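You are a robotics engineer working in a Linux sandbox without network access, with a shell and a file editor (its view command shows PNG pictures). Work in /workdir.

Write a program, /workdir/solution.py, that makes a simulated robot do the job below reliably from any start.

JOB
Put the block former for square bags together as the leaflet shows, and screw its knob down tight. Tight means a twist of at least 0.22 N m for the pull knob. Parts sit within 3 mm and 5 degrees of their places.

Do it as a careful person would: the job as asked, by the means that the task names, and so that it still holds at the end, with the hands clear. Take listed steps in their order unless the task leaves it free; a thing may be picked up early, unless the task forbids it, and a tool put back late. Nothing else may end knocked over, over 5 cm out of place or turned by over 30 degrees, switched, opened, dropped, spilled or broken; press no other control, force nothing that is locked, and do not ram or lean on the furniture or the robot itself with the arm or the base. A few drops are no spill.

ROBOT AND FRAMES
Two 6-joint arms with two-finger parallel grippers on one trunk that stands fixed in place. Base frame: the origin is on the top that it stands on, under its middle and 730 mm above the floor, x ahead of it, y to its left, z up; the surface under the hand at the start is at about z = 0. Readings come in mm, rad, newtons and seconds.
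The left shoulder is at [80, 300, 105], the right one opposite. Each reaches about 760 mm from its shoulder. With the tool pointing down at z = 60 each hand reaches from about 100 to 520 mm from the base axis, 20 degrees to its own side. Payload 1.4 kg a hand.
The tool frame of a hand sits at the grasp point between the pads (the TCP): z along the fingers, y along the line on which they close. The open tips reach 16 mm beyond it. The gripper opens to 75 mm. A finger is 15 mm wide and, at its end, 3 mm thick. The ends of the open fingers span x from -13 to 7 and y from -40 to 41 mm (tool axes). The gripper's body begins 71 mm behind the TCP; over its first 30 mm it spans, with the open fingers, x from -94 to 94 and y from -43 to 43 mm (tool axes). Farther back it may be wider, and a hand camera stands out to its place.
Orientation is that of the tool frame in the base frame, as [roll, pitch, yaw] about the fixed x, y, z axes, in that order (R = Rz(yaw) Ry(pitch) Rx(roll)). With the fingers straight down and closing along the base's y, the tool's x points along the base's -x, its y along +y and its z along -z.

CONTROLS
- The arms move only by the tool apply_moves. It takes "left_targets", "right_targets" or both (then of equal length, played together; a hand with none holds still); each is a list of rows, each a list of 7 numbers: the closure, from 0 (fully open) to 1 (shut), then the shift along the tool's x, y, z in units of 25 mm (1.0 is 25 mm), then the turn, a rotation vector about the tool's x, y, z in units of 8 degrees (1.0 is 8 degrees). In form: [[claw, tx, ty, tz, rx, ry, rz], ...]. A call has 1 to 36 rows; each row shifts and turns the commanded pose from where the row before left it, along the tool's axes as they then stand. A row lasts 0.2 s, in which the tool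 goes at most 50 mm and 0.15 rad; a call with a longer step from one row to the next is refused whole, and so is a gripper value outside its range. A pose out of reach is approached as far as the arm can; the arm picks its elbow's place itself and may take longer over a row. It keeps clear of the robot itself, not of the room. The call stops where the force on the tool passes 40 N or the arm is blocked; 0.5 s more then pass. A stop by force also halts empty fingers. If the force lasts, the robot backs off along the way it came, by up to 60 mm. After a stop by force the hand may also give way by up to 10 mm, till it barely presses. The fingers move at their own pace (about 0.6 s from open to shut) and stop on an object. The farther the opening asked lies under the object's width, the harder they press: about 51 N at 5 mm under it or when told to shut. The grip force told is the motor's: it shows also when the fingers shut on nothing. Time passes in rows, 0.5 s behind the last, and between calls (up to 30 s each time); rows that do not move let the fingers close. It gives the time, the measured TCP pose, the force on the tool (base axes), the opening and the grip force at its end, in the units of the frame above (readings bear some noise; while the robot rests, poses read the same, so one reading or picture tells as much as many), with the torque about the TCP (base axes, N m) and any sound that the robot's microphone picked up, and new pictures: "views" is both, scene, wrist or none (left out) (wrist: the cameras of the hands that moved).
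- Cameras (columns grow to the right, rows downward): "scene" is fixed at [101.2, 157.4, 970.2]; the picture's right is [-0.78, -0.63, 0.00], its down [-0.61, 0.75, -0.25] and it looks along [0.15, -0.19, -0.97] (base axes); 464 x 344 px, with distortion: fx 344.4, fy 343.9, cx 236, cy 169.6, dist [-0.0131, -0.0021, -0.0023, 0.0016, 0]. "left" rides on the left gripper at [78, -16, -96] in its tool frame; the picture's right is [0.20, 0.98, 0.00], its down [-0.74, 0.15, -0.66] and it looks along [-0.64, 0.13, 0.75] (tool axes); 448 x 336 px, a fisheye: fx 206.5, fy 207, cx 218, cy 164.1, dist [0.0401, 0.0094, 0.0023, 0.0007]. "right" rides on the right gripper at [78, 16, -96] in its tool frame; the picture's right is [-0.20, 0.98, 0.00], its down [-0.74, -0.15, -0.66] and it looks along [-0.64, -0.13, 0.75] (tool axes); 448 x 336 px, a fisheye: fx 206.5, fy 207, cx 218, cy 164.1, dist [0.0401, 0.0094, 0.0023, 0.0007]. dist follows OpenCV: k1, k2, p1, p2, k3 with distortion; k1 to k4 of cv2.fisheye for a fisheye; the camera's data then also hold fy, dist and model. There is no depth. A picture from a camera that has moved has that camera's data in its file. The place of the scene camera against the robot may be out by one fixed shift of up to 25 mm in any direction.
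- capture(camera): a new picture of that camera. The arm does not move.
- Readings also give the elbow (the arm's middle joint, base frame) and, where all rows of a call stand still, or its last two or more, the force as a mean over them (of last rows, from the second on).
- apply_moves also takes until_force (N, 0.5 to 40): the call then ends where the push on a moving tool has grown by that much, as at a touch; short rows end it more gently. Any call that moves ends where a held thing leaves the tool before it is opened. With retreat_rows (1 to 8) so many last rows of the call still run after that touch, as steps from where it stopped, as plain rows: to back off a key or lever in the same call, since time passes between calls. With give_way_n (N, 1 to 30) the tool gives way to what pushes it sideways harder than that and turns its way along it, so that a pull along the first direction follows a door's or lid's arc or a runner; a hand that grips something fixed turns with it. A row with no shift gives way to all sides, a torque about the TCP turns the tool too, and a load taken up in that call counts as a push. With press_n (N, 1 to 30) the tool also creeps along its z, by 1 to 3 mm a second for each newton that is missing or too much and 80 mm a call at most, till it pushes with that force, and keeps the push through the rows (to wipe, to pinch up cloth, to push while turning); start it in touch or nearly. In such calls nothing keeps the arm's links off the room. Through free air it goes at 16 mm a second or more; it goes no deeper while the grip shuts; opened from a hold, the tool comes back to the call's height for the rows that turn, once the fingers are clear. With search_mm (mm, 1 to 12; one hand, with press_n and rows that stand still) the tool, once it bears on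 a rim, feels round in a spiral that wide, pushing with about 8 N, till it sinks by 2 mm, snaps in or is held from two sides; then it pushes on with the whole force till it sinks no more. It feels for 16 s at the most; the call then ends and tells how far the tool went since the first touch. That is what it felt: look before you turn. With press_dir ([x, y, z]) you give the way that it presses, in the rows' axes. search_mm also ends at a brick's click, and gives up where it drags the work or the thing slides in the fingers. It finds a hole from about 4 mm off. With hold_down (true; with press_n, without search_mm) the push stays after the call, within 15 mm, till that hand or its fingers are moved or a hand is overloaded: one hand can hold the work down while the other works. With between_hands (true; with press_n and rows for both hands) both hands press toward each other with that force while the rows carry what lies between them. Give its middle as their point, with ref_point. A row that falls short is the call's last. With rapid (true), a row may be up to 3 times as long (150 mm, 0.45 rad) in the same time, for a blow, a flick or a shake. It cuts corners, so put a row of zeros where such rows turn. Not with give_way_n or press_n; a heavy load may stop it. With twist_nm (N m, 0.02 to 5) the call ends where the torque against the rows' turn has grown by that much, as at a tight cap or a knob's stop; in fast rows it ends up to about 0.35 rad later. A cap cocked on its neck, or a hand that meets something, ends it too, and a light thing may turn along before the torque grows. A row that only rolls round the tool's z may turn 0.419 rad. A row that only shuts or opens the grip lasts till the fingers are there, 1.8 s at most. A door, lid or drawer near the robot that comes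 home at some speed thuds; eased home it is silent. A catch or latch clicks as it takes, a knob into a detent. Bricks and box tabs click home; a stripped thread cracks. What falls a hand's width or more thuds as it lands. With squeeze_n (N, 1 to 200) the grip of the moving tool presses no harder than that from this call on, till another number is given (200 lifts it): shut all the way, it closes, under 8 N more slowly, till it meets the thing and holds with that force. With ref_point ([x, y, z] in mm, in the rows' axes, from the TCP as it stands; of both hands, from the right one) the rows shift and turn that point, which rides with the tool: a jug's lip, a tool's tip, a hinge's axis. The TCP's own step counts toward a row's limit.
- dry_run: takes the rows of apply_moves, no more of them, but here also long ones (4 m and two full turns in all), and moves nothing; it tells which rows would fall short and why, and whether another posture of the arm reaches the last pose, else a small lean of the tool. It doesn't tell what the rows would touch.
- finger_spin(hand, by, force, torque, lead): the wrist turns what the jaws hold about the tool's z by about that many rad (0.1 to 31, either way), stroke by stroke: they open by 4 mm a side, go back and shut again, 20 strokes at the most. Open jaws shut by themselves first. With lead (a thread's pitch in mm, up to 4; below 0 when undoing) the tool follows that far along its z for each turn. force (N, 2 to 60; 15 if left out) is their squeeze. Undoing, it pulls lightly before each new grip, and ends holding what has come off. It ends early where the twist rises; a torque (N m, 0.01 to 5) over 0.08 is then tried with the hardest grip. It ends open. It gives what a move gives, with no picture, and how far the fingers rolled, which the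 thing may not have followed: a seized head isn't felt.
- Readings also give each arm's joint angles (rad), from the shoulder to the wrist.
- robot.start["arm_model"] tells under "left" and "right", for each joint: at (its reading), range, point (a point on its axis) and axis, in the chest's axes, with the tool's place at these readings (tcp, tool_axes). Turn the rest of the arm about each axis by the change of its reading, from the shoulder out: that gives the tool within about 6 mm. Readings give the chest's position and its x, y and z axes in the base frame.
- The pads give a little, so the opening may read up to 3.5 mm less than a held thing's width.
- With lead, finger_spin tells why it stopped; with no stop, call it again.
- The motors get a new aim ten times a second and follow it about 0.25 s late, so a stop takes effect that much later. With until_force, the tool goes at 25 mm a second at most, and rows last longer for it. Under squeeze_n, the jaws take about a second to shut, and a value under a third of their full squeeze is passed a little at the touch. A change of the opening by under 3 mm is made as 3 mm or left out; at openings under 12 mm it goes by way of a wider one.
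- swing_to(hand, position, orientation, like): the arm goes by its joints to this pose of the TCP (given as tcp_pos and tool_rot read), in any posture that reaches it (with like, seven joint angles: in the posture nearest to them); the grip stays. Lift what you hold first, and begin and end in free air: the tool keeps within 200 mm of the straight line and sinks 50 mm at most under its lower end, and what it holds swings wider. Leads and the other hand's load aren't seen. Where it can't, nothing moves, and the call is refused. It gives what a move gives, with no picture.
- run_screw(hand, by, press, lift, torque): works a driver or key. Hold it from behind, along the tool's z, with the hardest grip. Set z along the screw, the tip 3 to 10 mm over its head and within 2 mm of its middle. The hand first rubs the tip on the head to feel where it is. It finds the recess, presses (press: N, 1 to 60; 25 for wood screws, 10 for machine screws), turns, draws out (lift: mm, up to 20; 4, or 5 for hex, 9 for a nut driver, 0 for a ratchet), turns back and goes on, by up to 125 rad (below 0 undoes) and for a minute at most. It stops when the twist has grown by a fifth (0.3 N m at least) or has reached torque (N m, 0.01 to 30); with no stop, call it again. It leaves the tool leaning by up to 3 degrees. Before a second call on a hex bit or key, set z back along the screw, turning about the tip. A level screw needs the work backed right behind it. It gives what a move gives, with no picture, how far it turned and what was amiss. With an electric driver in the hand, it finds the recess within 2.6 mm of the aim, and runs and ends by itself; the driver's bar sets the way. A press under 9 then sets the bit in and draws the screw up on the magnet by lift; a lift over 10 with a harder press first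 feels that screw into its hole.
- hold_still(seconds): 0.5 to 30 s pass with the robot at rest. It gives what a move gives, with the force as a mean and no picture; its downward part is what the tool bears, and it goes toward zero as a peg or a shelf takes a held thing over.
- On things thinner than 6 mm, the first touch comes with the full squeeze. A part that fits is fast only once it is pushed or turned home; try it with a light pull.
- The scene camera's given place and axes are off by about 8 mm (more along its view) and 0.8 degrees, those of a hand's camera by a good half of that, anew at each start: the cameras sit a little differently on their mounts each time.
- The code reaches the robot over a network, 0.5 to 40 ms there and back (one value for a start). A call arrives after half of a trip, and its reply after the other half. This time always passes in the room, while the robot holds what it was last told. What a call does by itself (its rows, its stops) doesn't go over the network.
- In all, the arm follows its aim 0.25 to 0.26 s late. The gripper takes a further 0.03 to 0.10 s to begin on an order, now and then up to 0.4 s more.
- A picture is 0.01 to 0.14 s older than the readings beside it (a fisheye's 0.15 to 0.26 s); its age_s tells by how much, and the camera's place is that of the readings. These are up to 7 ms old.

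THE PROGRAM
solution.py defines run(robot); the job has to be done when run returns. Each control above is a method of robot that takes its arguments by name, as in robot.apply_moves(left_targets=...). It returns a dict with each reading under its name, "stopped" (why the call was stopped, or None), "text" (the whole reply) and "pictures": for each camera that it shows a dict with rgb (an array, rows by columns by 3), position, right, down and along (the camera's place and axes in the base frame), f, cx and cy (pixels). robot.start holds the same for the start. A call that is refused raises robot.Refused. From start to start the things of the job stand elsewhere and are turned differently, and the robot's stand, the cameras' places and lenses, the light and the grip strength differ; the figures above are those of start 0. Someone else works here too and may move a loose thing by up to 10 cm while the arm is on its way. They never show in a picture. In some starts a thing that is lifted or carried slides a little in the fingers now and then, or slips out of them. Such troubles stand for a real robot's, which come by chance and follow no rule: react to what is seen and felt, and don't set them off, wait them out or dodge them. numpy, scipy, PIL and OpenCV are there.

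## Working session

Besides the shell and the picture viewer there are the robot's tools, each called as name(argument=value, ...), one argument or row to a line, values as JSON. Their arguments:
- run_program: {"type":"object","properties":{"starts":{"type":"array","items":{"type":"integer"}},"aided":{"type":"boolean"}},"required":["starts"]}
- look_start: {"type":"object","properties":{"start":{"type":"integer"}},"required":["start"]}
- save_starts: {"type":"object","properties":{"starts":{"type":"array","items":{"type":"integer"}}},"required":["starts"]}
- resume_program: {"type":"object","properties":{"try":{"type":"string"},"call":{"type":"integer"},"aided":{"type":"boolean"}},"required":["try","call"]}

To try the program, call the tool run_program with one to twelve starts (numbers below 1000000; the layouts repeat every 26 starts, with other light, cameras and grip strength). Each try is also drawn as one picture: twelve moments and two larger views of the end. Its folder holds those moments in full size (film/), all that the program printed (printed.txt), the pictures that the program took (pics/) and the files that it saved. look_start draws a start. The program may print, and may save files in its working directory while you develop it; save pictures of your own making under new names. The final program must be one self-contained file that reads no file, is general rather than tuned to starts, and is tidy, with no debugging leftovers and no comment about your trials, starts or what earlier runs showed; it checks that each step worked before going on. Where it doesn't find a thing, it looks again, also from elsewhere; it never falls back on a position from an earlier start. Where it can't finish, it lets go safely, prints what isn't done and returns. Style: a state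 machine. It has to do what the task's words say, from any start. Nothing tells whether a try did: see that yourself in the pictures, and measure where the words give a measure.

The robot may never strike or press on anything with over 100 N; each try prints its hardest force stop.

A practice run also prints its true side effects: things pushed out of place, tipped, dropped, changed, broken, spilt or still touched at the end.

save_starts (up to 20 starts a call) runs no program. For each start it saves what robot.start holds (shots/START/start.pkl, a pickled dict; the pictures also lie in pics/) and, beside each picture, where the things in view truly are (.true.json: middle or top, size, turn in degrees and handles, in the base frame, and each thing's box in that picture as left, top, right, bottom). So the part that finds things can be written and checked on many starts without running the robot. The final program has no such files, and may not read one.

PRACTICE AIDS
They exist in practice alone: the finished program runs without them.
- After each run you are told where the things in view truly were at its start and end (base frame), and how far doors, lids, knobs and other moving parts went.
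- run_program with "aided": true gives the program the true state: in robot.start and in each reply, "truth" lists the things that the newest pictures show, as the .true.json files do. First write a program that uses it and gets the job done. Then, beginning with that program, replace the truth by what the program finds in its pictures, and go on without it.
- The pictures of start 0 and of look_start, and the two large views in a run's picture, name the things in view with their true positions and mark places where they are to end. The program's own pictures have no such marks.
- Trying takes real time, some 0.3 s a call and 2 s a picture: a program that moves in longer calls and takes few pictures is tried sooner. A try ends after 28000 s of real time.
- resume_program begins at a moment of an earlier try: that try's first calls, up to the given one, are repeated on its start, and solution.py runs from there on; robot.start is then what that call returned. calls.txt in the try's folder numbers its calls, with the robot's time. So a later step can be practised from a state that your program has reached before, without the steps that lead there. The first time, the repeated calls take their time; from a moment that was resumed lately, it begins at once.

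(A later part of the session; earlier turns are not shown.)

```bash
cd /workdir && sed -n 291,530p src/g_scene.py
```

```text
        return part.seat == 'sole' and 'first filler' in self.seated

    def follow(self, sight, part, camera_slopes):
        """Correct a part's pose by a picture; False if the part should show there and does not."""
        guess, others = sight.frame_of(part), self.bodies(sight, part)
        points = carry(guess, part.shape.points[::4])
        shown = sight.inside(sight.project(points)) & (hit_distance(points, others + [sight.own_hand()], -1) > 1)
        loose = part.holder is None and part.seat is None
        if shown.mean() < (0.45 if loose else 0.1):
            return True
        slopes = sight.slopes(guess, camera_slopes, part, part.holder is not None)
        if part.holder:
            match = self.match_in_hand(sight, part, slopes, others)
        else:
            match = sight.locate(part.kind, [guess], self.belief.foresee(slopes), others, slide=not self.is_buried(part))
        coloured = match.colour > (0.3 if match.support < 0.85 else -0.05) or self.is_buried(part)
        if match.support > (0.42 if part.holder and part.kind == 'knob' else 0.55) and coloured and match.surprise < 40:
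            self.belief.update(slopes, match.information, match.pull_toward(guess))
            part.trust, part.sight, part.match = min(part.trust + 1, 3), sight, match
        elif loose and match.area > 60:
            gone, close = match.colour < -0.1, match.range < 330
            part.trust -= 2 * gone + close + (gone and close)
            if part.trust < 0:
                self.forget(part)
        return part.sight is sight or match.support > 0.45 and match.colour > 0.8

    def top_part(self):
        return next(self.seated[name] for name in ('cover', 'core', 'sole') if name in self.seated)

    def former_fit(self, sight, gains, moved, shifts):
        """For the former, moved so and then by each shift: its pixels of the right colour, in view, and in all."""
        camera = sight.camera()
        bodies = [(part.shape, inverse(camera) @ moved @ part.frame) for part in self.seated.values()]
        middle = carry(bodies[0][1], FORMER.centre)
        rays = middle + lattice(7.0, 18)[:, :2] @ np.linalg.svd(middle[None])[2][1:]
        depths = np.array([hit_distance(rays, [body]) for body in bodies])
        hit = np.isfinite(depths.min(0))
        rays, owners, points = rays[hit], depths.argmin(0)[hit], rays[hit] * depths.min(0)[hit, None]
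        areas = (7.0 * sight.focal[0]) ** 2 * length(middle) / np.linalg.norm(rays, axis=1) ** 3
        areas *= (owners > 0) | (np.abs(carry(camera, points)[:, 2] - PLATE_HEIGHT) < 1)
        shifted = points + (shifts @ camera[:3, :3])[:, None]
        columns, rows = np.clip(sight.project(shifted).round().astype(int), 0, (sight.width - 1, sight.height - 1)).T
        found = gains[owners[:, None], rows, columns].T
        areas = areas * (points ** 2).sum(1) / (shifted ** 2).sum(2)
        return (areas * [found, found != 0, np.ones(found.shape)]).sum(2)

    def find_former(self, sight, camera_slopes, doubted):
        """The former may have been turned or pushed as a whole: find the least move after which its colours fit."""
        sole, parts = self.seated['sole'].frame, list(self.seated.values())
        others = sight.depth_map([(part.shape, sight.frame_of(part)) for part in self.parts if part.holder])
        gains = np.array([sight.agreement(part.kind) * sight.open_view * np.isinf(others) for part in parts])
        moved, still = np.eye(4), np.zeros((1, 3))
        before, in_view, _ = self.former_fit(sight, gains, moved, still)[:, 0]
        if before > 0.7 * in_view and not doubted:
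            return
        for step, angle, count in ((16.0, 12 * DEG, 7), (6.0, 4 * DEG, 3), (2.0, 1.3 * DEG, 3)):
            shifts, options = lattice(step, count), []
            for index in range(-count, count + 1):
                turned_ = spun(moved, carry(moved, sole[:3, 3]), index * angle)
                effort = np.linalg.norm(shifts + carry(turned_, sole[:3, 3]) - sole[:3, 3], axis=1) + abs(yaw_of(turned_)) / DEG
                scores = self.former_fit(sight, gains, turned_, shifts)[0] * (1 - effort / 600)
                options.append((scores.max(), pose(shifts[scores.argmax()]) @ turned_))
            moved = max(options, key=lambda option: option[0])[1]
        after, in_view, whole = self.former_fit(sight, gains, moved, still)[:, 0]
        needed = np.interp(length(carry(moved, sole[:3, 3]) - sole[:3, 3]), (15, 40), (0.45, 0.7))
        if after > max(0.5 * in_view, before + 0.03 * in_view + 40) and in_view > needed * whole:
            for part in parts:
                part.frame, part.sight = moved @ part.frame, None
            self.jostle(4.0, 3.0)
            for part in parts[::-1]:
                self.follow(sight, part, camera_slopes)

    def match_in_hand(self, sight, part, slopes, others):
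        """A held part may have slid or swung between the pads; a wilder guess has to fit clearly better."""
        to_camera, own, best = inverse(sight.arm.mount()), slopes[:, part.slot], None
        down = sight.arm.tool()[:3, :3].T @ -UP * (1, 0, 1)
        across = np.cross(down, (0, 1, 0))
        for drops, sides, swings, doubt in SLIPS:
            guesses = [to_camera @ pose(drop * down + side * across) @ turn(y=swing * DEG) @ part.frame
                       for drop, side, swing in itertools.product(drops, sides, swings)]
            spread = self.belief.foresee(slopes) + own @ np.diag(doubt * IN_HAND) ** 2 @ own.T
            match = sight.locate(part.kind, guesses, spread, others, tries=4 * doubt, slide=False)
            if best is None or match.merit > best.merit + 0.08:
                best, added = match, doubt * IN_HAND
            if best.support > 0.62:
                break
        self.belief.fade(part.slot, 1, added)
        return best

    def search_seats(self, sight, camera_slopes):
        for name, place in self.doubtful_seats():
            part, doubt = Part(SEATS[name].kind, place), spread_of((2, 2, SEATS[name].play[2] + 1), (0.3, 0.3, 3))
            guess = sight.frame_of(part)
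            spread = self.belief.foresee(sight.slopes(guess, camera_slopes)) + np.diag(doubt ** 2)
            match = sight.locate(part.kind, [guess], spread, self.bodies(sight), slide=False)
            if match.area > 150 and match.support > 0.68 and match.colour > 0.5 and match.surprise < 20:
                part.frame, part.seat, part.sight, part.match = sight.camera() @ match.frame, name, sight, match
                self.belief.enrol(part, doubt)
                self.parts.append(part)
                self.seated[name] = part

    def search(self, sight, camera_slopes):
        """Add the part that best explains a patch of colour which no known part accounts for."""
        sure = [(part.shape, sight.frame_of(part)) for part in self.parts
                if part.holder or part.seat or (part.sight is sight and part.nearest < 1.3 * part.match.range)]
        explained = cv2.dilate(np.uint8(np.isfinite(sight.depth_map(sure))), np.ones((5, 5))) > 0
        found = []
        for kind in filter(self.free_seats, SHAPES):
            for patch in sight.patches(kind, explained):
                if (kind, patch) not in sight.explanations:
                    sight.explanations[kind, patch] = self.best_explanation(sight, kind, patch, camera_slopes)
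                match = sight.explanations[kind, patch]
                found += [(match.merit * match.area ** 0.2, kind, patch, match)] if match else []
        if found:
            _, kind, patch, match = max(found, key=lambda entry: entry[0])
            sight.explanations[kind, patch] = None
            self.admit(sight, kind, match, camera_slopes)
        return bool(found)

    def best_explanation(self, sight, kind, patch, camera_slopes):
        """Parts are taken to stand until something has gone wrong; after that they may also lie."""
        ways = resting_poses(kind, 15)[:None if self.shaken else 1]
        matches = [self.explain(sight, kind, patch, poses, camera_slopes) for poses in ways]
        near = matches[:1] + [match for match in matches[1:] if match and match.range < 520]
        return max((match for match in near if match and self.is_convincing(sight, kind, match)), default=None,
                   key=lambda match: match.merit + 0.04 * (match is matches[0]))

    def explain(self, sight, kind, patch, poses, camera_slopes):
        """The best match of a part that rests, in one of these poses, where a patch of its colour is seen."""
        camera, shape, (area, pixel) = sight.camera(), SHAPES[kind], patch
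        ray = camera[:3, :3] @ sight.rays(pixel)
        bulk = carry(poses, PLATE_HEIGHT * UP if kind == 'sole' else shape.centre)
        spot = camera[:3, 3] + ray * (bulk[0, 2] - camera[2, 3]) / min(ray[2], -0.01)
        if not self.could_stand_at(spot):
            return None
        guesses = [inverse(camera) @ pose(spot - offset) @ each for each, offset in zip(poses, bulk)]
        seeming = [np.isfinite(sight.silhouette(shape, guess, 0)[1]).sum() for guess in guesses[:7:3]]
        if not 0.25 * min(seeming) < area < 2.5 * max(seeming):
            return None
        others = [(part.shape, sight.frame_of(part)) for part in self.parts
                  if (part.sight is sight or part.holder) and length((part.middle() - spot)[:2]) > 40]
        seen = self.belief.foresee(sight.slopes(inverse(camera) @ pose(spot), camera_slopes))
        spread = np.diag(np.r_[0, 0, seen[2, 2], np.full(2, np.trace(seen[3:5, 3:5]) / 2), 0] + doubt_on_table(25, 10) ** 2)
        spread = both(poses[0, :3, :3].T) @ spread @ both(poses[0, :3, :3])
        match = sight.locate(kind, guesses, spread, others, tries=5)
        if match.colour > 0.6 and match.support < 0.78:
            match = sight.locate(kind, guesses, spread, others, tries=len(guesses))
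        if SYMMETRY[kind] > np.pi:
            reversed_ = spun(match.frame, carry(match.frame, shape.centre), np.pi, camera[2, :3])
            match = max(match, sight.locate(kind, [reversed_], spread, others, slide=False), key=lambda match: match.merit)
        return match

    def is_convincing(self, sight, kind, match):
        """A good fit, nearly all in the picture, with table round it: the leaflet's drawings have paper."""
        if match.support < 0.62 or match.colour < 0.5:
            return False
        shape, camera = SHAPES[kind], sight.camera()
        whole = sight.inside(sight.project(carry(match.frame, shape.points))).mean()
        middle, size, angle = cv2.minAreaRect(np.float32(carry(camera @ match.frame, shape.skeleton)[:, :2]))
        corners = at_height(cv2.boxPoints((middle, (size[0] + 20, size[1] + 20), angle)), 0)
        ring = sight.project(carry(inverse(camera), np.vstack([np.linspace(a, b, 6) for a, b in loop(corners)])))
        table, paper = [np.nansum(sight.look_up(sight.shares[name], ring)) for name in ('table', 'sole')]
        return whole > 0.75 and table > max(5, 1.5 * paper) and self.could_stand_at(np.r_[middle, 0])

    def could_stand_at(self, spot):
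        robot = [(0, 0)] + [arm.chain.base[:2] for arm in self.rig.arms]
        behind = self.leaflet is not None and (np.abs(carry(inverse(self.leaflet), spot)[:2]) < (195, 80)).all()
        return (-80 < spot[0] < 820 and abs(spot[1]) < 750 and not behind
                and min(length(spot[:2] - point) for point in robot) > 75)

    def admit(self, sight, kind, match, camera_slopes):
        """Enter a newly matched part, unless one that was seen from nearer, or fits better, is in its place."""
        part = Part(kind, at_rest(kind, sight.camera() @ match.frame))
        rivals = [other for other in self.parts if length((other.middle() - part.middle())[:2]) < 30]
        for other in rivals:
            if other.sight is sight and other.match.merit > match.merit - 0.02:
                other.nearest = min(other.nearest, other.match.range)
                return
        if any(other.holder or other.seat or other.nearest < 0.9 * match.range for other in rivals):
            return
        same = [other for other in rivals if other.kind == kind]
        before = same[0].frame if same else part.frame
        if same:
            same[0].frame, part = part.frame, same[0]
            self.belief.fade(part.slot, 0, doubt_on_table(30, 15))
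        else:
            self.belief.enrol(part, doubt_on_table(30, 15))
        self.parts = [other for other in self.parts if other not in rivals] + [part]
        guess = sight.frame_of(part)
        self.belief.update(sight.slopes(guess, camera_slopes, part), match.information, match.pull_toward(guess))
        part.frame = most_like(kind, part.frame, before)
        part.trust, part.nearest, part.sight, part.match = 1, match.range, sight, match

    def find_leaflet(self, anew=False):
        """Search for the pose at which the leaflet's outline has paper inside and table outside."""
        rounds = [(35, 12 * DEG, 35)] * anew + [(12, 4 * DEG, 20), (4, 1.3 * DEG, 10)]
        for index, (step, angle, gap) in enumerate(rounds):
            if anew and index == 0:
                axes = np.arange(200, 900, step), np.arange(-700, 700, step), np.arange(-np.pi, np.pi, angle)
            else:
                axes = [middle + size * np.arange(-4, 5) for middle, size in
                        zip((*self.leaflet[:2, 3], yaw_of(self.leaflet)), (step, step, angle))]
            poses = np.stack(np.meshgrid(*axes), -1).reshape(-1, 3)
            scores = np.concatenate([self.leaflet_scores(batch, gap) for batch in np.array_split(poses, len(poses) // 700)])
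            self.leaflet = upright(*poses[scores.argmax()])
        self.find_wall()

    def find_wall(self):
        """The wall rises behind the leaflet, on the nearest line beyond which no table top is seen."""
        table = TABLE_CELLS[cv2.morphologyEx(np.uint8(self.table_seen()), cv2.MORPH_OPEN, np.ones((3, 3))) > 0]
        walls = [self.leaflet @ turn(z=angle * DEG) @ shift(y=depth) for angle in range(-14, 15, 2) for depth in range(60, 200, 8)]
        self.wall = min(walls, key=lambda wall: (wall[:3, 3] - (250, 0, 0)) @ wall[:3, 1]
                        + 2 * np.sum((table - wall[:3, 3]) @ wall[:3, 1] > 0))

    def leaflet_scores(self, poses, gap):
        slope = (LEAFLET_RIDGE - LEAFLET_FRONT) / length(LEAFLET_RIDGE - LEAFLET_FRONT)
        across, back = np.eye(3)[:2]
        pairs = [(LEAFLET_FRONT + x * across, slope, -back) for x in np.linspace(-170, 170, 7)]
        for side in (across, -across):
            pairs += [(LEAFLET_FRONT + LEAFLET_HALF * side + distance * way, -side, side)
                      for way, distance in ((slope, 50), (slope, 110), (slope, 170), (back, 60), (back, 140))]
        face = [LEAFLET_FRONT + x * across + up * slope for x in np.linspace(-175, 175, 8) for up in (45, 80, 165, 200)]
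        groups = [[edge + gap * inward for edge, inward, _ in pairs], [edge + gap * out for edge, _, out in pairs], face,
                  [LEAFLET_FRONT + x * across + up * slope for x, up in LEAFLET_YELLOW]]
        points = np.vstack(groups) @ about(2, poses[:, 2]).transpose(0, 2, 1) + (poses * (1, 1, 0))[:, None]
        scores = 0
        for sight in [self.overview] + self.sights:
            camera = sight.camera()
            pixels = sight.project(carry(inverse(camera), points))
            inside, outside, printed, spots = np.split(pixels, np.cumsum([len(group) for group in groups[:3]]), 1)
            paper, table = sight.shares['sole'] + sight.shares['knob'], sight.shares['table']
            scores += np.nansum(np.minimum(sight.look_up(paper, inside), sight.look_up(table, outside)), 1)
            scores -= np.nansum(sight.look_up(table, inside), 1) + np.nansum(sight.look_up(table, printed), 1)
            yellow = cv2.dilate(sight.shares['cover'], np.ones((round(0.3 * gap + 3) * 2 + 1,) * 2))
            found = np.nan_to_num(sight.look_up(yellow, spots) - 0.5).sum(1)
            toward = camera[:3, 3] - points[:, -1]
            facing = (toward * (about(2, poses[:, 2]) @ np.cross(across, slope))).sum(1) / np.linalg.norm(toward, axis=1)
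            scores += 8 * (facing > 0.15) * found
        return scores
```

```bash
cd /workdir && cat src/i_planner.py
```

```text
# ----------------------------------------------------------------------------
# Choosing grasps, the place to build, and places to set a part down in between
# ----------------------------------------------------------------------------
Grasp = collections.namedtuple('Grasp', 'tool width opening cost for_seat')
Move = collections.namedtuple('Move', 'part arm grasp seat spot')
RELAY_COST, BUILDING_GAP = 10.0, 42.0
LIFT, NEAR, HOVER = 15.0, 38.0, 75.0


def low_tips(lean, cant):
    """The height of the grasp point at which the open fingers' tips just clear the table."""
    return 2.0 + 16.4 * np.cos(lean * DEG) + 5.8 * abs(np.sin(lean * DEG)) + 33 * abs(np.sin(cant * DEG))


# A way to hold a part, in its own frame: where, the fingers' heading, lean and cant (degrees), the
# width between the pads, how awkward it is, and whether the part can be put into its seat so
Hold = collections.namedtuple('Hold', 'spot heading lean cant width cost for_seat', defaults=[False])


def steep_holds(spot, heading, width, leans):
    """Holds from the side, with the camera over or under the fingers; they also reach a part that lies."""
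    return [Hold(spot, heading + 180 * (side < 0), side * lean, 0, width, 3 + lean / 15)
            for lean in leans for side in (1, -1)]


def block_holds(kind):
    shape, holds = SHAPES[kind], []
    faces = {'core': [(0, 0, -14, 35)], 'filler': [(0, -2, -11, 45), (180, 2, 4, 45)],
             'gusset': [(0, 2.5, -8, 29), (180, 5, 8, 45)]}
    for heading, x, shallow, steepest in faces[kind]:
        holds += [Hold((x, 0, 87), heading, lean, 0, 2 * HALF_WIDTH, abs(lean - 27) / 15, 24 <= lean <= steepest)
                  for lean in (-15, 0, 12, 24, 29, 35, 45)]
        holds += steep_holds((shallow, 0, 87), heading, 2 * HALF_WIDTH, (55, 64, 72))
        holds += steep_holds((shallow, 0, 50), heading, 2 * HALF_WIDTH, (70, 90))
        y = (-21 if kind == 'gusset' else 0) * np.sign(90 - heading)
        holds += steep_holds((0, y, 84), 90 - heading, shape.high[0] - shape.low[0], (35, 45, 55, 64, 72))
        holds += steep_holds((0, y, 50), 90 - heading, shape.high[0] - shape.low[0], (70, 90))
    return holds


def holds_for(kind):
    if kind == 'sole':
        return [Hold((0, 0, 80), heading, lean, 0, 12.0, abs(lean - 20) / 20, True) for heading in (0, 90)
                for lean in (-15, 0, 12, 25, 37, 50)] + steep_holds((0, -8, 75), 90, 12.0, (62, 70, 100))
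    if kind == 'cover':
        return [Hold((x, 0, low_tips(lean, cant)), 0, lean, cant, 2 * HALF_WIDTH,
                     abs(lean - 18) / 12 + abs(x) / 20 + abs(cant), lean > 5 and x == cant == 0)
                for lean, x, cant in itertools.product((-15, 0, 10, 16, 22, 29, 36), (0, -40, 40), (0, -6, 6))]
    if kind == 'knob':
        holds = [Hold((0, 0, 25), 15, lean, 0, 37.0, abs(lean - 18) / 12, 10 < lean < 35) for lean in (-20, 0, 14, 22, 30, 38)]
        return (holds + steep_holds((-4.8, -1.3, 27), 15, 37.0, (35, 48, 75, 90))
                + steep_holds((-5.8, -1.55, 16.5), 15, 37.0, (122, 135, 148)))
    return block_holds(kind)


@functools.lru_cache(maxsize=None)
def grasps_for(kind):
    """Each hold with wide and with narrow jaws; those that the part's symmetry repeats are left out."""
    return [Grasp(aimed(hold.spot, hold.heading * DEG, hold.lean * DEG) @ turn(x=hold.cant * DEG), hold.width,
                  min(hold.width + spare, FULL_OPENING), hold.cost + extra, hold.for_seat)
            for hold in holds_for(kind) for spare, extra in ((26, 0), (13, 3))]


def grasp_costs(room, kind, frames, grasps, rise=LIFT):
    """How awkward it is to hold a part (inf: it cannot be done): by pose, turn of symmetry and grasp."""
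    arm = room.arm
    frames = np.reshape(frames, (-1, 1, 4, 4)) @ alike(kind)
    tools = frames[:, :, None] @ np.array([grasp.tool for grasp in grasps])
    openings, downward = np.array([grasp.opening for grasp in grasps]), tools[..., 2, 2] < -0.2
    slack, gaps = np.zeros(downward.shape), np.zeros(downward.shape)
    slack[downward] = np.minimum(arm.slack(tools[downward]), arm.slack(shift(z=rise) @ tools[downward]))
    for opening in set(openings):
        able = (slack > 0.04) & (openings == opening)
        if able.any():
            visited = [shift(z=rise) @ tools[able]] + [tools[able] @ shift(z=-back) for back in (0, NEAR, HOVER)]
            gap, lowest = room.clearance(np.nan_to_num(arm.solve(np.concatenate(visited))), opening).T
            gaps[able] = (gap * (lowest > 0)).reshape(len(visited), -1).min(0)
    awkward = 25 * np.maximum(0.2 - slack, 0) + 0.5 * np.maximum(12 - gaps, 0)
    return np.where(gaps > 2.5, [grasp.cost for grasp in grasps] + awkward, np.inf)


class Planner:
    def __init__(self, scene):
        self.scene, self.arms = scene, scene.rig.arms
        self.site, self.shunned = None, collections.defaultdict(float)

    def shun(self, move, cost):
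        """Make a grasp that did not work, and those like it, dearer till the next part is seated."""
        steps = np.array([step_between(move.grasp.tool, grasp.tool) for grasp in grasps_for(move.part.kind)])
        self.shunned[move.part.kind, move.arm] += cost * np.exp(-np.linalg.norm(steps / spread_of(30, 10), axis=1))

    def rooms(self, without=None, empty=False, built=False):
        """The room of each arm, with or without the loose parts and the finished former."""
        parts = [part for part in self.scene.parts if part is not without and not part.holder and not empty]
        extra = [FORMER.boxes[0] @ inverse(self.site)] if built else []
        return [Room(self.scene, arm, parts, extra, with_other=False) for arm in self.arms]

    def pick_costs(self, part, rooms=None):
        """The cost of taking a part where it stands: by arm and grasp."""
        grasps = grasps_for(part.kind)
        return np.array([grasp_costs(room, part.kind, part.frame, grasps)[0].min(0) + self.shunned[part.kind, room.arm]
                         for room in rooms or self.rooms(part)])

    @staticmethod
    def seat_costs(name, sites, rooms):
        """The cost of bringing a part into its seat: by site, arm and grasp."""
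        seat, sites = SEATS[name], np.reshape(sites, (-1, 4, 4))
        grasps = grasps_for(seat.kind)
        usable = np.array([index for index, grasp in enumerate(grasps) if grasp.for_seat][::2])
        costs = np.full((len(sites), 2, len(grasps)), np.inf)
        for side, room in enumerate(rooms):
            found = grasp_costs(room, seat.kind, sites @ seat.place, [grasps[index] for index in usable], seat.slide + 12)
            costs[:, side, usable] = costs[:, side, usable + 1] = found.min(1)
        return costs

    @staticmethod
    def pairing(picks, seats):
        """The ways to share out parts among seats, and the cost of each way by site."""
        ways = list(itertools.permutations(range(len(picks)), len(seats)))
        totals = [sum(np.minimum((picks[index] + seat).min((1, 2)), seat.min((1, 2)) + RELAY_COST)
                      for index, seat in zip(way, seats)) for way in ways]
        return ways, np.array(totals)

    @staticmethod
    def site_gaps(sites, part):
        """How far a part stays from the former at each site."""
        outline = carry(part.frame, part.shape.points[::6])
        return np.array([footprint_gap(FORMER, site, outline).min() for site in sites])

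    def choose_site(self):
        """Where to build: both hands can work there, and few parts have to be set down on the way."""
        sites = np.array([upright(x, y, yaw * DEG) for x in range(150, 380, 25) for y in range(-100, 101, 25)
                          for yaw in range(45, 136, 15)
                          if all(230 < length((x, y, 0) - arm.chain.base) < 430 for arm in self.arms)])
        rooms = self.rooms(empty=True)
        outlines = FORMER.skeleton @ sites[:, :3, :3].transpose(0, 2, 1) + sites[:, None, :3, 3]
        gaps = rooms[0].gaps(outlines + 50 * UP, 0).min(1)
        sites, totals = sites[gaps > 45], 0.1 * np.maximum(110 - gaps[gaps > 45], 0)
        for kind in SHAPES:
            parts = self.scene.loose(kind)
            seats = [self.seat_costs(name, sites, rooms) for name in self.scene.free_seats(kind)]
            picks = [self.pick_costs(part, rooms) for part in parts]
            totals += self.pairing(picks, seats[:len(parts)])[1].min(0) if parts else 0
            totals += sum(RELAY_COST * np.maximum(seat.min((1, 2)) - 1.5, 0) for seat in seats)
            for part in parts if kind != 'sole' else ():
                gaps = self.site_gaps(sites, part)
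                totals += RELAY_COST * (gaps < BUILDING_GAP + 6) + 0.05 * np.maximum(80 - gaps, 0)
        if not np.isfinite(totals).any():
            raise Trouble('there is no room to build the former')
        self.site = sites[totals.argmin()]

    def in_the_way(self):
        """Loose parts that stand too near the site, or that the finished former would shut in."""
        rooms = self.rooms(empty=True, built=True)
        gaps = [(part, self.site_gaps([self.site], part)[0]) for part in self.scene.loose() if part.kind != 'sole']
        return [part for part, gap in gaps
                if gap < BUILDING_GAP or gap < 160 and np.isinf(self.pick_costs(part, rooms).min())]

    def free_spots(self, part, room, way=0):
        """Poses on the bare table, away from the site and from other things; way 0 is standing."""
        poses, spacing = resting_poses(part.kind, 30)[way], 70 if way else 40
        spots = np.array([(x, y, 0.0) for x in range(110, 520, spacing) for y in range(-460, 461, spacing)])
        size = np.linalg.norm(carry(poses[0], part.shape.skeleton)[:, :2], axis=1).max()
        gaps = np.minimum(room.gaps(spots + 8 * UP, size), footprint_gap(FORMER, self.site, spots) - size - BUILDING_GAP + 15)
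        around = spots[:, None] + np.array(at_height(circle(size + 10, 8), 0))
        spots = spots[(gaps > 28) & ~self.scene.clutter_at(around).any(1)]
        return np.array([pose(spot) @ each for spot in spots for each in poses]).reshape(-1, 4, 4)

    def costs_at(self, part, frames, rooms, costs):
        """The best (arm, grasp) choices, and what each costs in all if it also holds the part in each pose."""
        grasps = grasps_for(part.kind)
        choices = [(side, index) for side in (0, 1) for index in np.argsort(costs[side])[:8] if np.isfinite(costs[side, index])]
        return choices, np.array([grasp_costs(rooms[side], part.kind, frames, [grasps[index]]).min((1, 2))
                                  + costs[side, index] for side, index in choices])

    def relay(self, part, picks, onward, way=0):
        """A move to a free spot from which the part can be taken onward, or at least toward the middle."""
        rooms = self.rooms(part, built=True)
        frames = self.free_spots(part, rooms[0], way)
        if not (len(frames) and np.isfinite(picks).any() and np.isfinite(onward).any()):
            return None
        (choices, first), (_, second) = [self.costs_at(part, frames, rooms, costs) for costs in (picks, onward)]
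        travel = cdist(frames[:, :2, 3], [part.frame[:2, 3], self.site[:2, 3]]) @ (1 / 300, 1 / 100)
        totals = first + np.minimum(second.min(0), onward.min() + 3 * RELAY_COST) + travel
        choice, spot = np.unravel_index(totals.argmin(), totals.shape)
        side, index = choices[choice]
        move = Move(part, self.arms[side], grasps_for(part.kind)[index], None, frames[spot])
        return move if np.isfinite(totals.min()) else None

    def stand_up(self, part, picks, seats):
        """A move that stands a part up; a fallen one may first have to be laid down more handily."""
        if is_standing(part.kind, part.frame):
            return self.relay(part, picks, seats)
        rooms, grasps = self.rooms(part, built=True), grasps_for(part.kind)
        standing = self.free_spots(part, rooms[0])[::7]
        raising = np.array([grasp_costs(room, part.kind, standing, grasps).min((0, 1), initial=np.inf) for room in rooms])
        way = min((way for way, down in enumerate(UNDERSIDES[part.kind]) if abs(down[2]) < 0.9), default=0,
                  key=lambda way: (alike(part.kind)[:, :3, :3] @ UNDERSIDES[part.kind][way] @ part.frame[2, :3]).min())
        lying = self.free_spots(part, rooms[0], way)[::5]
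        taking = np.array([grasp_costs(room, part.kind, lying, grasps).min((0, 1), initial=np.inf) for room in rooms])
        direct = (picks + raising).min() < (taking + raising).min() + 1.5 * RELAY_COST
        return ((not direct and self.relay(part, picks, taking + raising, way))
                or self.relay(part, np.where(np.isfinite(raising), picks, np.inf), seats))

    def put_away(self, part, arm, grasp):
        """A move that sets a held part down on a free spot nearby, standing if that can be done."""
        room = self.rooms(built=True)[self.arms.index(arm)]
        grasp = grasp._replace(tool=inverse(part.frame))
        for way in range(len(UNDERSIDES[part.kind])):
            frames = self.free_spots(part, room, way)
            costs = grasp_costs(room, part.kind, frames, [grasp]).min((1, 2))
            if np.isfinite(costs).any():
                travel = cdist(frames[:, :2, 3], [part.middle()[:2], self.site[:2, 3]]).sum(1) / 100
                return Move(part, arm, grasp, None, frames[(costs + travel).argmin()])
        raise Trouble(f'there is no place to set the {part.kind} down')

    def refit(self, name):
        """A move that takes a seated part and puts it home again."""
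        part = self.scene.seated[name]
        rooms = self.rooms(part)
        costs = self.pick_costs(part, rooms) + self.seat_costs(name, self.site, rooms)[0]
        side, index = np.unravel_index(costs.argmin(), costs.shape)
        return Move(part, self.arms[side], grasps_for(part.kind)[index], name, None) if np.isfinite(costs.min()) else None

    def move_aside(self, part):
        seats = [self.seat_costs(name, self.site, self.rooms(empty=True))[0] for name in self.scene.free_seats(part.kind)]
        return self.stand_up(part, self.pick_costs(part), np.min(seats, 0)) if seats else None

    def next_move(self, kind):
        """The best move toward seating a part of this kind."""
        for part in self.in_the_way():
            move = self.move_aside(part)
            if move:
                return move
        parts, names = self.scene.loose(kind), self.scene.free_seats(kind)
        picks = [self.pick_costs(part) for part in parts]
        seats = [self.seat_costs(name, self.site, self.rooms(parts[0] if kind == 'sole' else None)) for name in names]
        ways, totals = self.pairing(picks, seats[:len(parts)])
        pairs = [(picks[index] + seat[0], parts[index], picks[index], seat[0], name)
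                 for index, seat, name in zip(ways[totals.argmin()], seats, names)]
        for costs, part, pick, seat, name in sorted(pairs, key=lambda pair: pair[0].min()):
            if costs.min() < seat.min() + 1.5 * RELAY_COST:
                side, index = np.unravel_index(costs.argmin(), costs.shape)
                return Move(part, self.arms[side], grasps_for(kind)[index], name, None)
            move = self.stand_up(part, pick, seat)
            if move:
                return move
        for neighbour in sorted(self.scene.loose(), key=lambda other: length(other.middle() - parts[0].middle()))[1:3]:
            move = length(neighbour.middle() - parts[0].middle()) < 170 and self.move_aside(neighbour)
            if move:
                return move
        raise Trouble(f'the {kind} cannot be taken')
```

```bash
cd /workdir && sed -n 1,300p src/j_job.py
```

```text
# ----------------------------------------------------------------------------
# The job, as a state machine: each state does one thing, checks it and names the next
# ----------------------------------------------------------------------------
# Postures (bearing, radius, height, lean, roll) from which the hand cameras look over the table;
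# the first ones are high and turned inward, so they are safe before anything is known of the room
FIRST_VIEWS = [(5, 230, 335, 42), (45, 230, 335, 42)]
MORE_VIEWS = [(35, 230, 280, 30), (60, 190, 190, 10, 30), (10, 200, 205, 14), (-10, 230, 280, 30),
              (-35, 200, 205, 14), (-20, 200, 190, 15, 80), (-35, 230, 335, 42)]
PARKING = [(-35, 230, 335, 42), (-25, 190, 335, 42), (-10, 180, 335, 42), (5, 180, 335, 42)]
SEARCH_POINTS = np.array([(x, y, 20.0) for x in (130, 310, 490) for y in (-440, -220, 0, 220, 440)])
MOST_TROUBLES, MOST_MOVES = 24, 60
# mm over the rim at which a part is lined up, and where to aim (along, aside) after each miss
GAP = 4.5
AIMS = np.array([(0, 0), (0, 0), (0, 1.1), (0, -1.1), (1.1, 0), (-0.9, 0)])
# mm by which a dovetail is held outward as it enters, so that the blocks' faces clear each other,
# and the inward step, foot first, that leaves no play between them in the end
DOVETAILED, OUTWARD = ('filler', 'gusset'), 1.2
INWARD = np.array([-3.5, 0, 0, 0, 1.5 * DEG, 0])
# mm by which the held core seems nearer to the camera than it is
CORE_ALLOWANCE = 1.2
# mm aside, mm up and degrees by which a part may be off before it is put home again
TOLERANCE = np.array([2.4, 2.8, 3.5])
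# mm by which the knob comes down in a turn, and the most steps of 6 degrees in one stroke
THREAD_PITCH, STROKE = 1.25, 24
KNOB_GRIP, KNOB_OPENING = aimed((0, 0, 25), 0.0, 16 * DEG), 56.0
# N m: what the wrist reads while the knob runs free, and the twist beyond that which is aimed for
IDLE_TWIST, TIGHT_TWIST = 0.12, 0.42


class Job:
    def __init__(self, robot):
        self.rig = Rig(robot)
        self.scene = Scene(self.rig)
        self.planner = Planner(self.scene)
        self.move, self.arm, self.part = None, self.rig.arms[0], None
        self.troubles = self.moves = self.misses = self.vain_searches = 0
        self.refits, self.askew, self.inspected = collections.Counter(), [], False
        self.focus, self.eyes = np.array([300.0, 0.0, 20.0]), []
        self.seat_turn, self.grip, self.wound, self.twist = np.eye(4), KNOB_GRIP, 0.0, 0.0

    def run(self, state):
        while state:
            state = self.step(state)
        self.report()

    def step(self, state):
        try:
            return state()
        except (Trouble, ValueError, LookupError, cv2.error) as trouble:
            print(f'{state.__name__}: {trouble}')
            self.troubles += 1
            if state == self.abandon:
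                return None
            return self.recover if self.troubles < MOST_TROUBLES + 4 else self.abandon

    def report(self):
        scene = self.scene
        undone = [f'the {name} is not in place' for name in scene.free_seats()]
        undone += [f'the {name} does not sit right' for name in self.askew]
        if self.twist < TIGHT_TWIST or scene.misfit('knob')[1] > 3:
            undone.append('the knob is not screwed down tight')
        print('Not done: ' + '; '.join(undone) if undone else
              f'The former is put together, and its knob is tight with {self.twist:.2f} N m.')

    # Moving about
    def travel(self, arm, goal):
        arm.get_in_step()
        path = Room(self.scene, arm).route(goal)
        path[-1] = goal + arm.lead_for(goal - ([arm.joints] + path)[-2])
        arm.follow([joints for joints in path for _ in range(2)], pace=24.0 if arm.load else 30.0)

    def park(self, arm):
        postures = np.array([arm.posture(*posture) for posture in PARKING])
        gaps = Room(self.scene, arm, with_other=False).clearance(postures, arm.opening)[:, 0]
        goal = postures[np.minimum(gaps, 1.5 * MARGIN).argmax()]
        if np.abs(goal - arm.joints).max() > 0.15:
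            self.travel(arm, goal)

    def back_off(self, arm):
        """Draw the hand back along its fingers, as far as there is room behind it."""
        tool = arm.tool()
        path = np.nan_to_num([arm.eased(tool @ shift(z=-back)) for back in (0, NEAR / 2, NEAR, HOVER)])
        gaps = Room(self.scene, arm, []).clearance(path, arm.opening)[:, 0]
        free = np.cumprod((arm.chain.slack(path) > 0) & (gaps > min(gaps[0], 10) - 3)).astype(bool)
        if free[1]:
            arm.follow(list(path[free][1:] + arm.lead.mean(0)), pace=16.0)

    def look_at(self, target):
        """A search in a close picture of a point, taken from where none was taken lately."""
        options = []
        for distances in ((230, 300), (380, 450)):
            for arm in self.rig.arms:
                for joints, eye in zip(*Room(self.scene, arm, with_other=False).viewpoints(target, distances)):
                    novelty = min([length(eye - other) for other in self.eyes[-8:]] + [220])
                    options.append((novelty - 0.1 * length((joints - arm.joints) * JOINT_TRAVEL), arm, joints, eye))
            if options:
                break
        if not options:
            return None
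        _, arm, joints, eye = max(options, key=lambda option: option[0])
        self.eyes.append(eye)
        self.park(arm.other)
        self.travel(arm, joints)
        return self.scene.look(arm, search=True)

    def best_turn(self, frame, rise=LIFT):
        """Of the poses that the part's symmetry makes equal, the one that suits the chosen grasp."""
        room = Room(self.scene, self.arm, [part for part in self.scene.parts if part is not self.part], with_other=False)
        costs = grasp_costs(room, self.part.kind, frame, [self.move.grasp], rise).ravel()
        if np.isinf(costs.min()):
            return most_like(self.part.kind, frame, self.part.where()), False
        return (frame @ alike(self.part.kind))[costs.argmin()], True

    # Finding the parts
    def survey(self):
        """Rise, check each camera against its fingers, and find the leaflet, the wall and the first parts."""
        scene = self.scene
        scene.sights = [Sight(arm, self.rig.robot.start['pictures'][arm.side]) for arm in self.rig.arms]
        scene.find_leaflet(anew=True)
        for arm in self.rig.arms:
            tool = arm.tool()
            heights = np.linspace(15, FIRST_VIEWS[0][2] - tool[2, 3], 9)
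            arm.follow([arm.eased(shift(z=height) @ tool) for height in heights] + [arm.posture(*FIRST_VIEWS[0])])
        for arm in self.rig.arms:
            for view in FIRST_VIEWS:
                arm.follow([arm.posture(*view)])
                scene.sights.append(Sight(arm, arm.picture()))
            arm.follow([arm.posture(*PARKING[-1])])
            if not any(scene.measure_mount(sight) for sight in scene.sights[::-1] if sight.arm is arm):
                print(f'the {arm.side} camera could not be checked against the fingers')
        scene.find_leaflet(anew=True)
        for sight in scene.sights:
            scene.study(sight)
        scene.find_leaflet()
        scene.map_table()
        return self.look_around

    def look_around(self):
        scene = self.scene
        for arm in self.rig.arms:
            self.park(arm.other)
            for view in MORE_VIEWS:
                goal = arm.posture(*view)
                if arm.chain.slack(goal) > 0.02 and Room(scene, arm).clearance(goal[None], arm.opening)[0, 0] > MARGIN:
                    self.travel(arm, goal)
                    scene.sights.append(scene.look(arm, search=True))
                    scene.find_wall()
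        scene.map_table()
        scene.sights = []
        return self.plan

    def seek(self):
        """Look over the table piece by piece, from where things went wrong outward, till no part is missing."""
        self.scene.shaken = True
        self.vain_searches += 1
        for target in sorted(SEARCH_POINTS, key=lambda point: length(point - self.focus)):
            if self.look_at(target) and not self.scene.missing():
                self.vain_searches = 0
                break
        return self.plan

    def inspect(self):
        """Before the cover goes on: see from two sides how the blocks stand on the sole."""
        self.scene.jostle(1.5, 1.0)
        for side in (50, -50):
            self.look_at(carry(self.planner.site, (side, 0, 30)))
        self.inspected = True
        return self.plan

    # Deciding what to do next
    def plan(self):
        scene, planner = self.scene, self.planner
        wanted = [SEATS[name].kind for name in scene.free_seats()]
        self.part, self.misses, self.moves = scene.seated.get('knob'), 0, self.moves + 1
        if self.twist >= TIGHT_TWIST or self.troubles >= MOST_TROUBLES or self.moves > MOST_MOVES:
            return self.finish
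        if not wanted:
            return self.reach_knob
        self.askew = [name for name in scene.seated if (scene.misfit(name) > (3, 3, 5)).any()]
        if scene.missing() and self.vain_searches < (1 if scene.loose(wanted[0]) else 3):
            return self.seek
        if not scene.loose(wanted[0]):
            print(f'a {wanted[0]} is nowhere to be found')
            return self.finish
        if scene.seated:
            planner.site = scene.seated['sole'].frame
        elif planner.site is None:
            planner.choose_site()
        if wanted[0] == 'cover' and not self.inspected:
            return self.inspect
        self.move = self.refit(wanted[0]) or planner.next_move(wanted[0])
        self.arm, self.part = self.move.arm, self.move.part
        print(f'the {self.arm.side} hand takes the {self.part.kind} to ' + ('its seat' if self.move.seat else 'a free spot'))
        return self.approach

    def refit(self, next_kind):
        """The move that puts a part home again, if one of the last to go in does not sit right."""
        for name in list(self.scene.seated)[1:][-2 if next_kind == 'cover' else -1:]:
            allowed = TOLERANCE * (1 if next_kind in ('cover', 'knob') else (2.5, 1, 2.5))
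            if (self.scene.misfit(name) > allowed).any() and self.refits[name] < 2:
                print(f'the {name} does not sit right')
                self.refits[name] += 1
                return self.planner.refit(name)
        return None

    # Taking a part
    def approach(self):
        arm, part, grasp = self.arm, self.part, self.move.grasp
        self.park(arm.other)
        arm.set_opening(grasp.opening)
        part.frame = planned = self.best_turn(part.frame)[0]
        self.travel(arm, arm.eased(planned @ grasp.tool @ shift(z=-HOVER)))
        part.nearest = np.inf
        sight = self.scene.look(arm, search=True)
        if part not in self.scene.parts:
            self.focus = part.middle()
            return self.plan
        if part.sight is not sight:
            raise Trouble(f'the {part.kind} is not seen where it should be')
        moved = step_between(planned, part.frame)
        in_place = length(moved[:3]) < 20 and length(moved[3:]) < 18 * DEG
        if in_place and self.best_turn(part.frame)[1] and arm.can_reach(part.frame @ grasp.tool):
            return self.grasp
        self.planner.shun(self.move, 3.0 * in_place)
        return self.plan

    def grasp(self):
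        arm, part, grasp = self.arm, self.part, self.move.grasp
        was_seated = part.seat is not None
        arm.creep([part.frame @ grasp.tool @ shift(z=-back) for back in (NEAR + 15, NEAR)], pace=10.0)
        if self.scene.look(arm) is not part.sight:
            raise Trouble(f'the {part.kind} is no longer seen')
        goal = part.frame @ grasp.tool
        if not arm.creep([goal @ shift(z=-back) for back in (26, 15, 6, 0)], give=7.0):
            raise Trouble(f'the hand met something on its way to the {part.kind}')
        arm.set_opening(0.0)
        if not -5.0 < arm.opening - grasp.width < 4.0:
            raise Trouble(f'the jaws did not shut on the {part.kind} as they should')
        self.scene.take(part, arm)
        tool = arm.tool()
        arm.creep([shift(z=height) @ tool for height in (14, 28)], learning=0.01, pace=8.0)
        self.check_load()
        if self.move.seat in (None, 'sole'):
            return self.set_down
        self.seat_turn = np.eye(4)
        frame = self.seat_frame()
        if was_seated:
            self.seat_turn = inverse(frame) @ most_like(part.kind, frame, part.where())
            return self.insert if self.has_entered() else self.try_again
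        self.seat_turn = inverse(frame) @ self.best_turn(frame, SEATS[self.move.seat].slide + 12)[0]
        return self.bring

    def check_load(self):
        sight = self.scene.look(self.arm)
        if sight is not self.part.sight:
            raise Trouble(f'the {self.part.kind} is not seen in the hand')
        if length(step_between(inverse(self.part.frame), self.move.grasp.tool)[3:]) > 25 * DEG:
            raise Trouble(f'the {self.part.kind} has swung round in the hand')
        return sight

    # Setting a part down on the table
    def set_down(self):
        arm, part = self.arm, self.part
        spot = self.best_turn(self.planner.site if self.move.seat else self.move.spot)[0]
        self.travel(arm, arm.eased(shift(z=28) @ spot @ inverse(part.frame)))
        self.scene.look(arm)
        goal = spot @ inverse(part.frame)
        arm.creep([shift(z=height) @ goal for height in (16, 9, 3)], give=10.0, learning=0.008)
        arm.creep([shift(z=-3) @ goal], learning=0.0)
        return self.release

    def release(self):
        arm, part, name = self.arm, self.part, self.move.seat
        arm.relax()
        left = abs(part.where()[2, 3] - SEATS[name].place[2, 3]) if name else 0.0
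        arm.set_opening(self.move.grasp.opening)
        self.scene.let_go(arm, name)
        if name:
            self.scene.jostle(3.0, 2.0)
            self.rig.belief.fade(part.slot, 1, spread_of((0, 0, left / 2 if SEATS[name].anchor else 0), 0))
            self.inspected = name in ('cover', 'knob')
            self.planner.shunned.clear()
        self.back_off(arm)
        if self.scene.look(arm, search=not name) is not part.sight:
            raise Trouble(f'the {part.kind} is not seen where it was put')
        return self.plan

    # Fitting a part into its seat
    def seat_frame(self, squared=0.0):
        """The seat as the neighbouring part offers it, or (squared 1) where it belongs on the sole."""
        seat, seated = SEATS[self.move.seat], self.scene.seated
        frame = seated[seat.anchor].frame @ inverse(SEATS[seat.anchor].place) @ seat.place
        place = most_like(seat.kind, seated['sole'].frame @ seat.place, frame)
        step = step_between(frame, place) * (0, 1, 0, 0, 0, 1) + INWARD * (seat.kind in DOVETAILED)
        return frame @ nudge(squared * step)

    def over_seat(self, height, offset=(0.0, 0.0), squared=0.0):
        """The tool pose that holds the part this far over its seat, and this far along and aside."""
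        return self.seat_frame(squared) @ shift(*offset, height) @ self.seat_turn @ inverse(self.part.frame)
```

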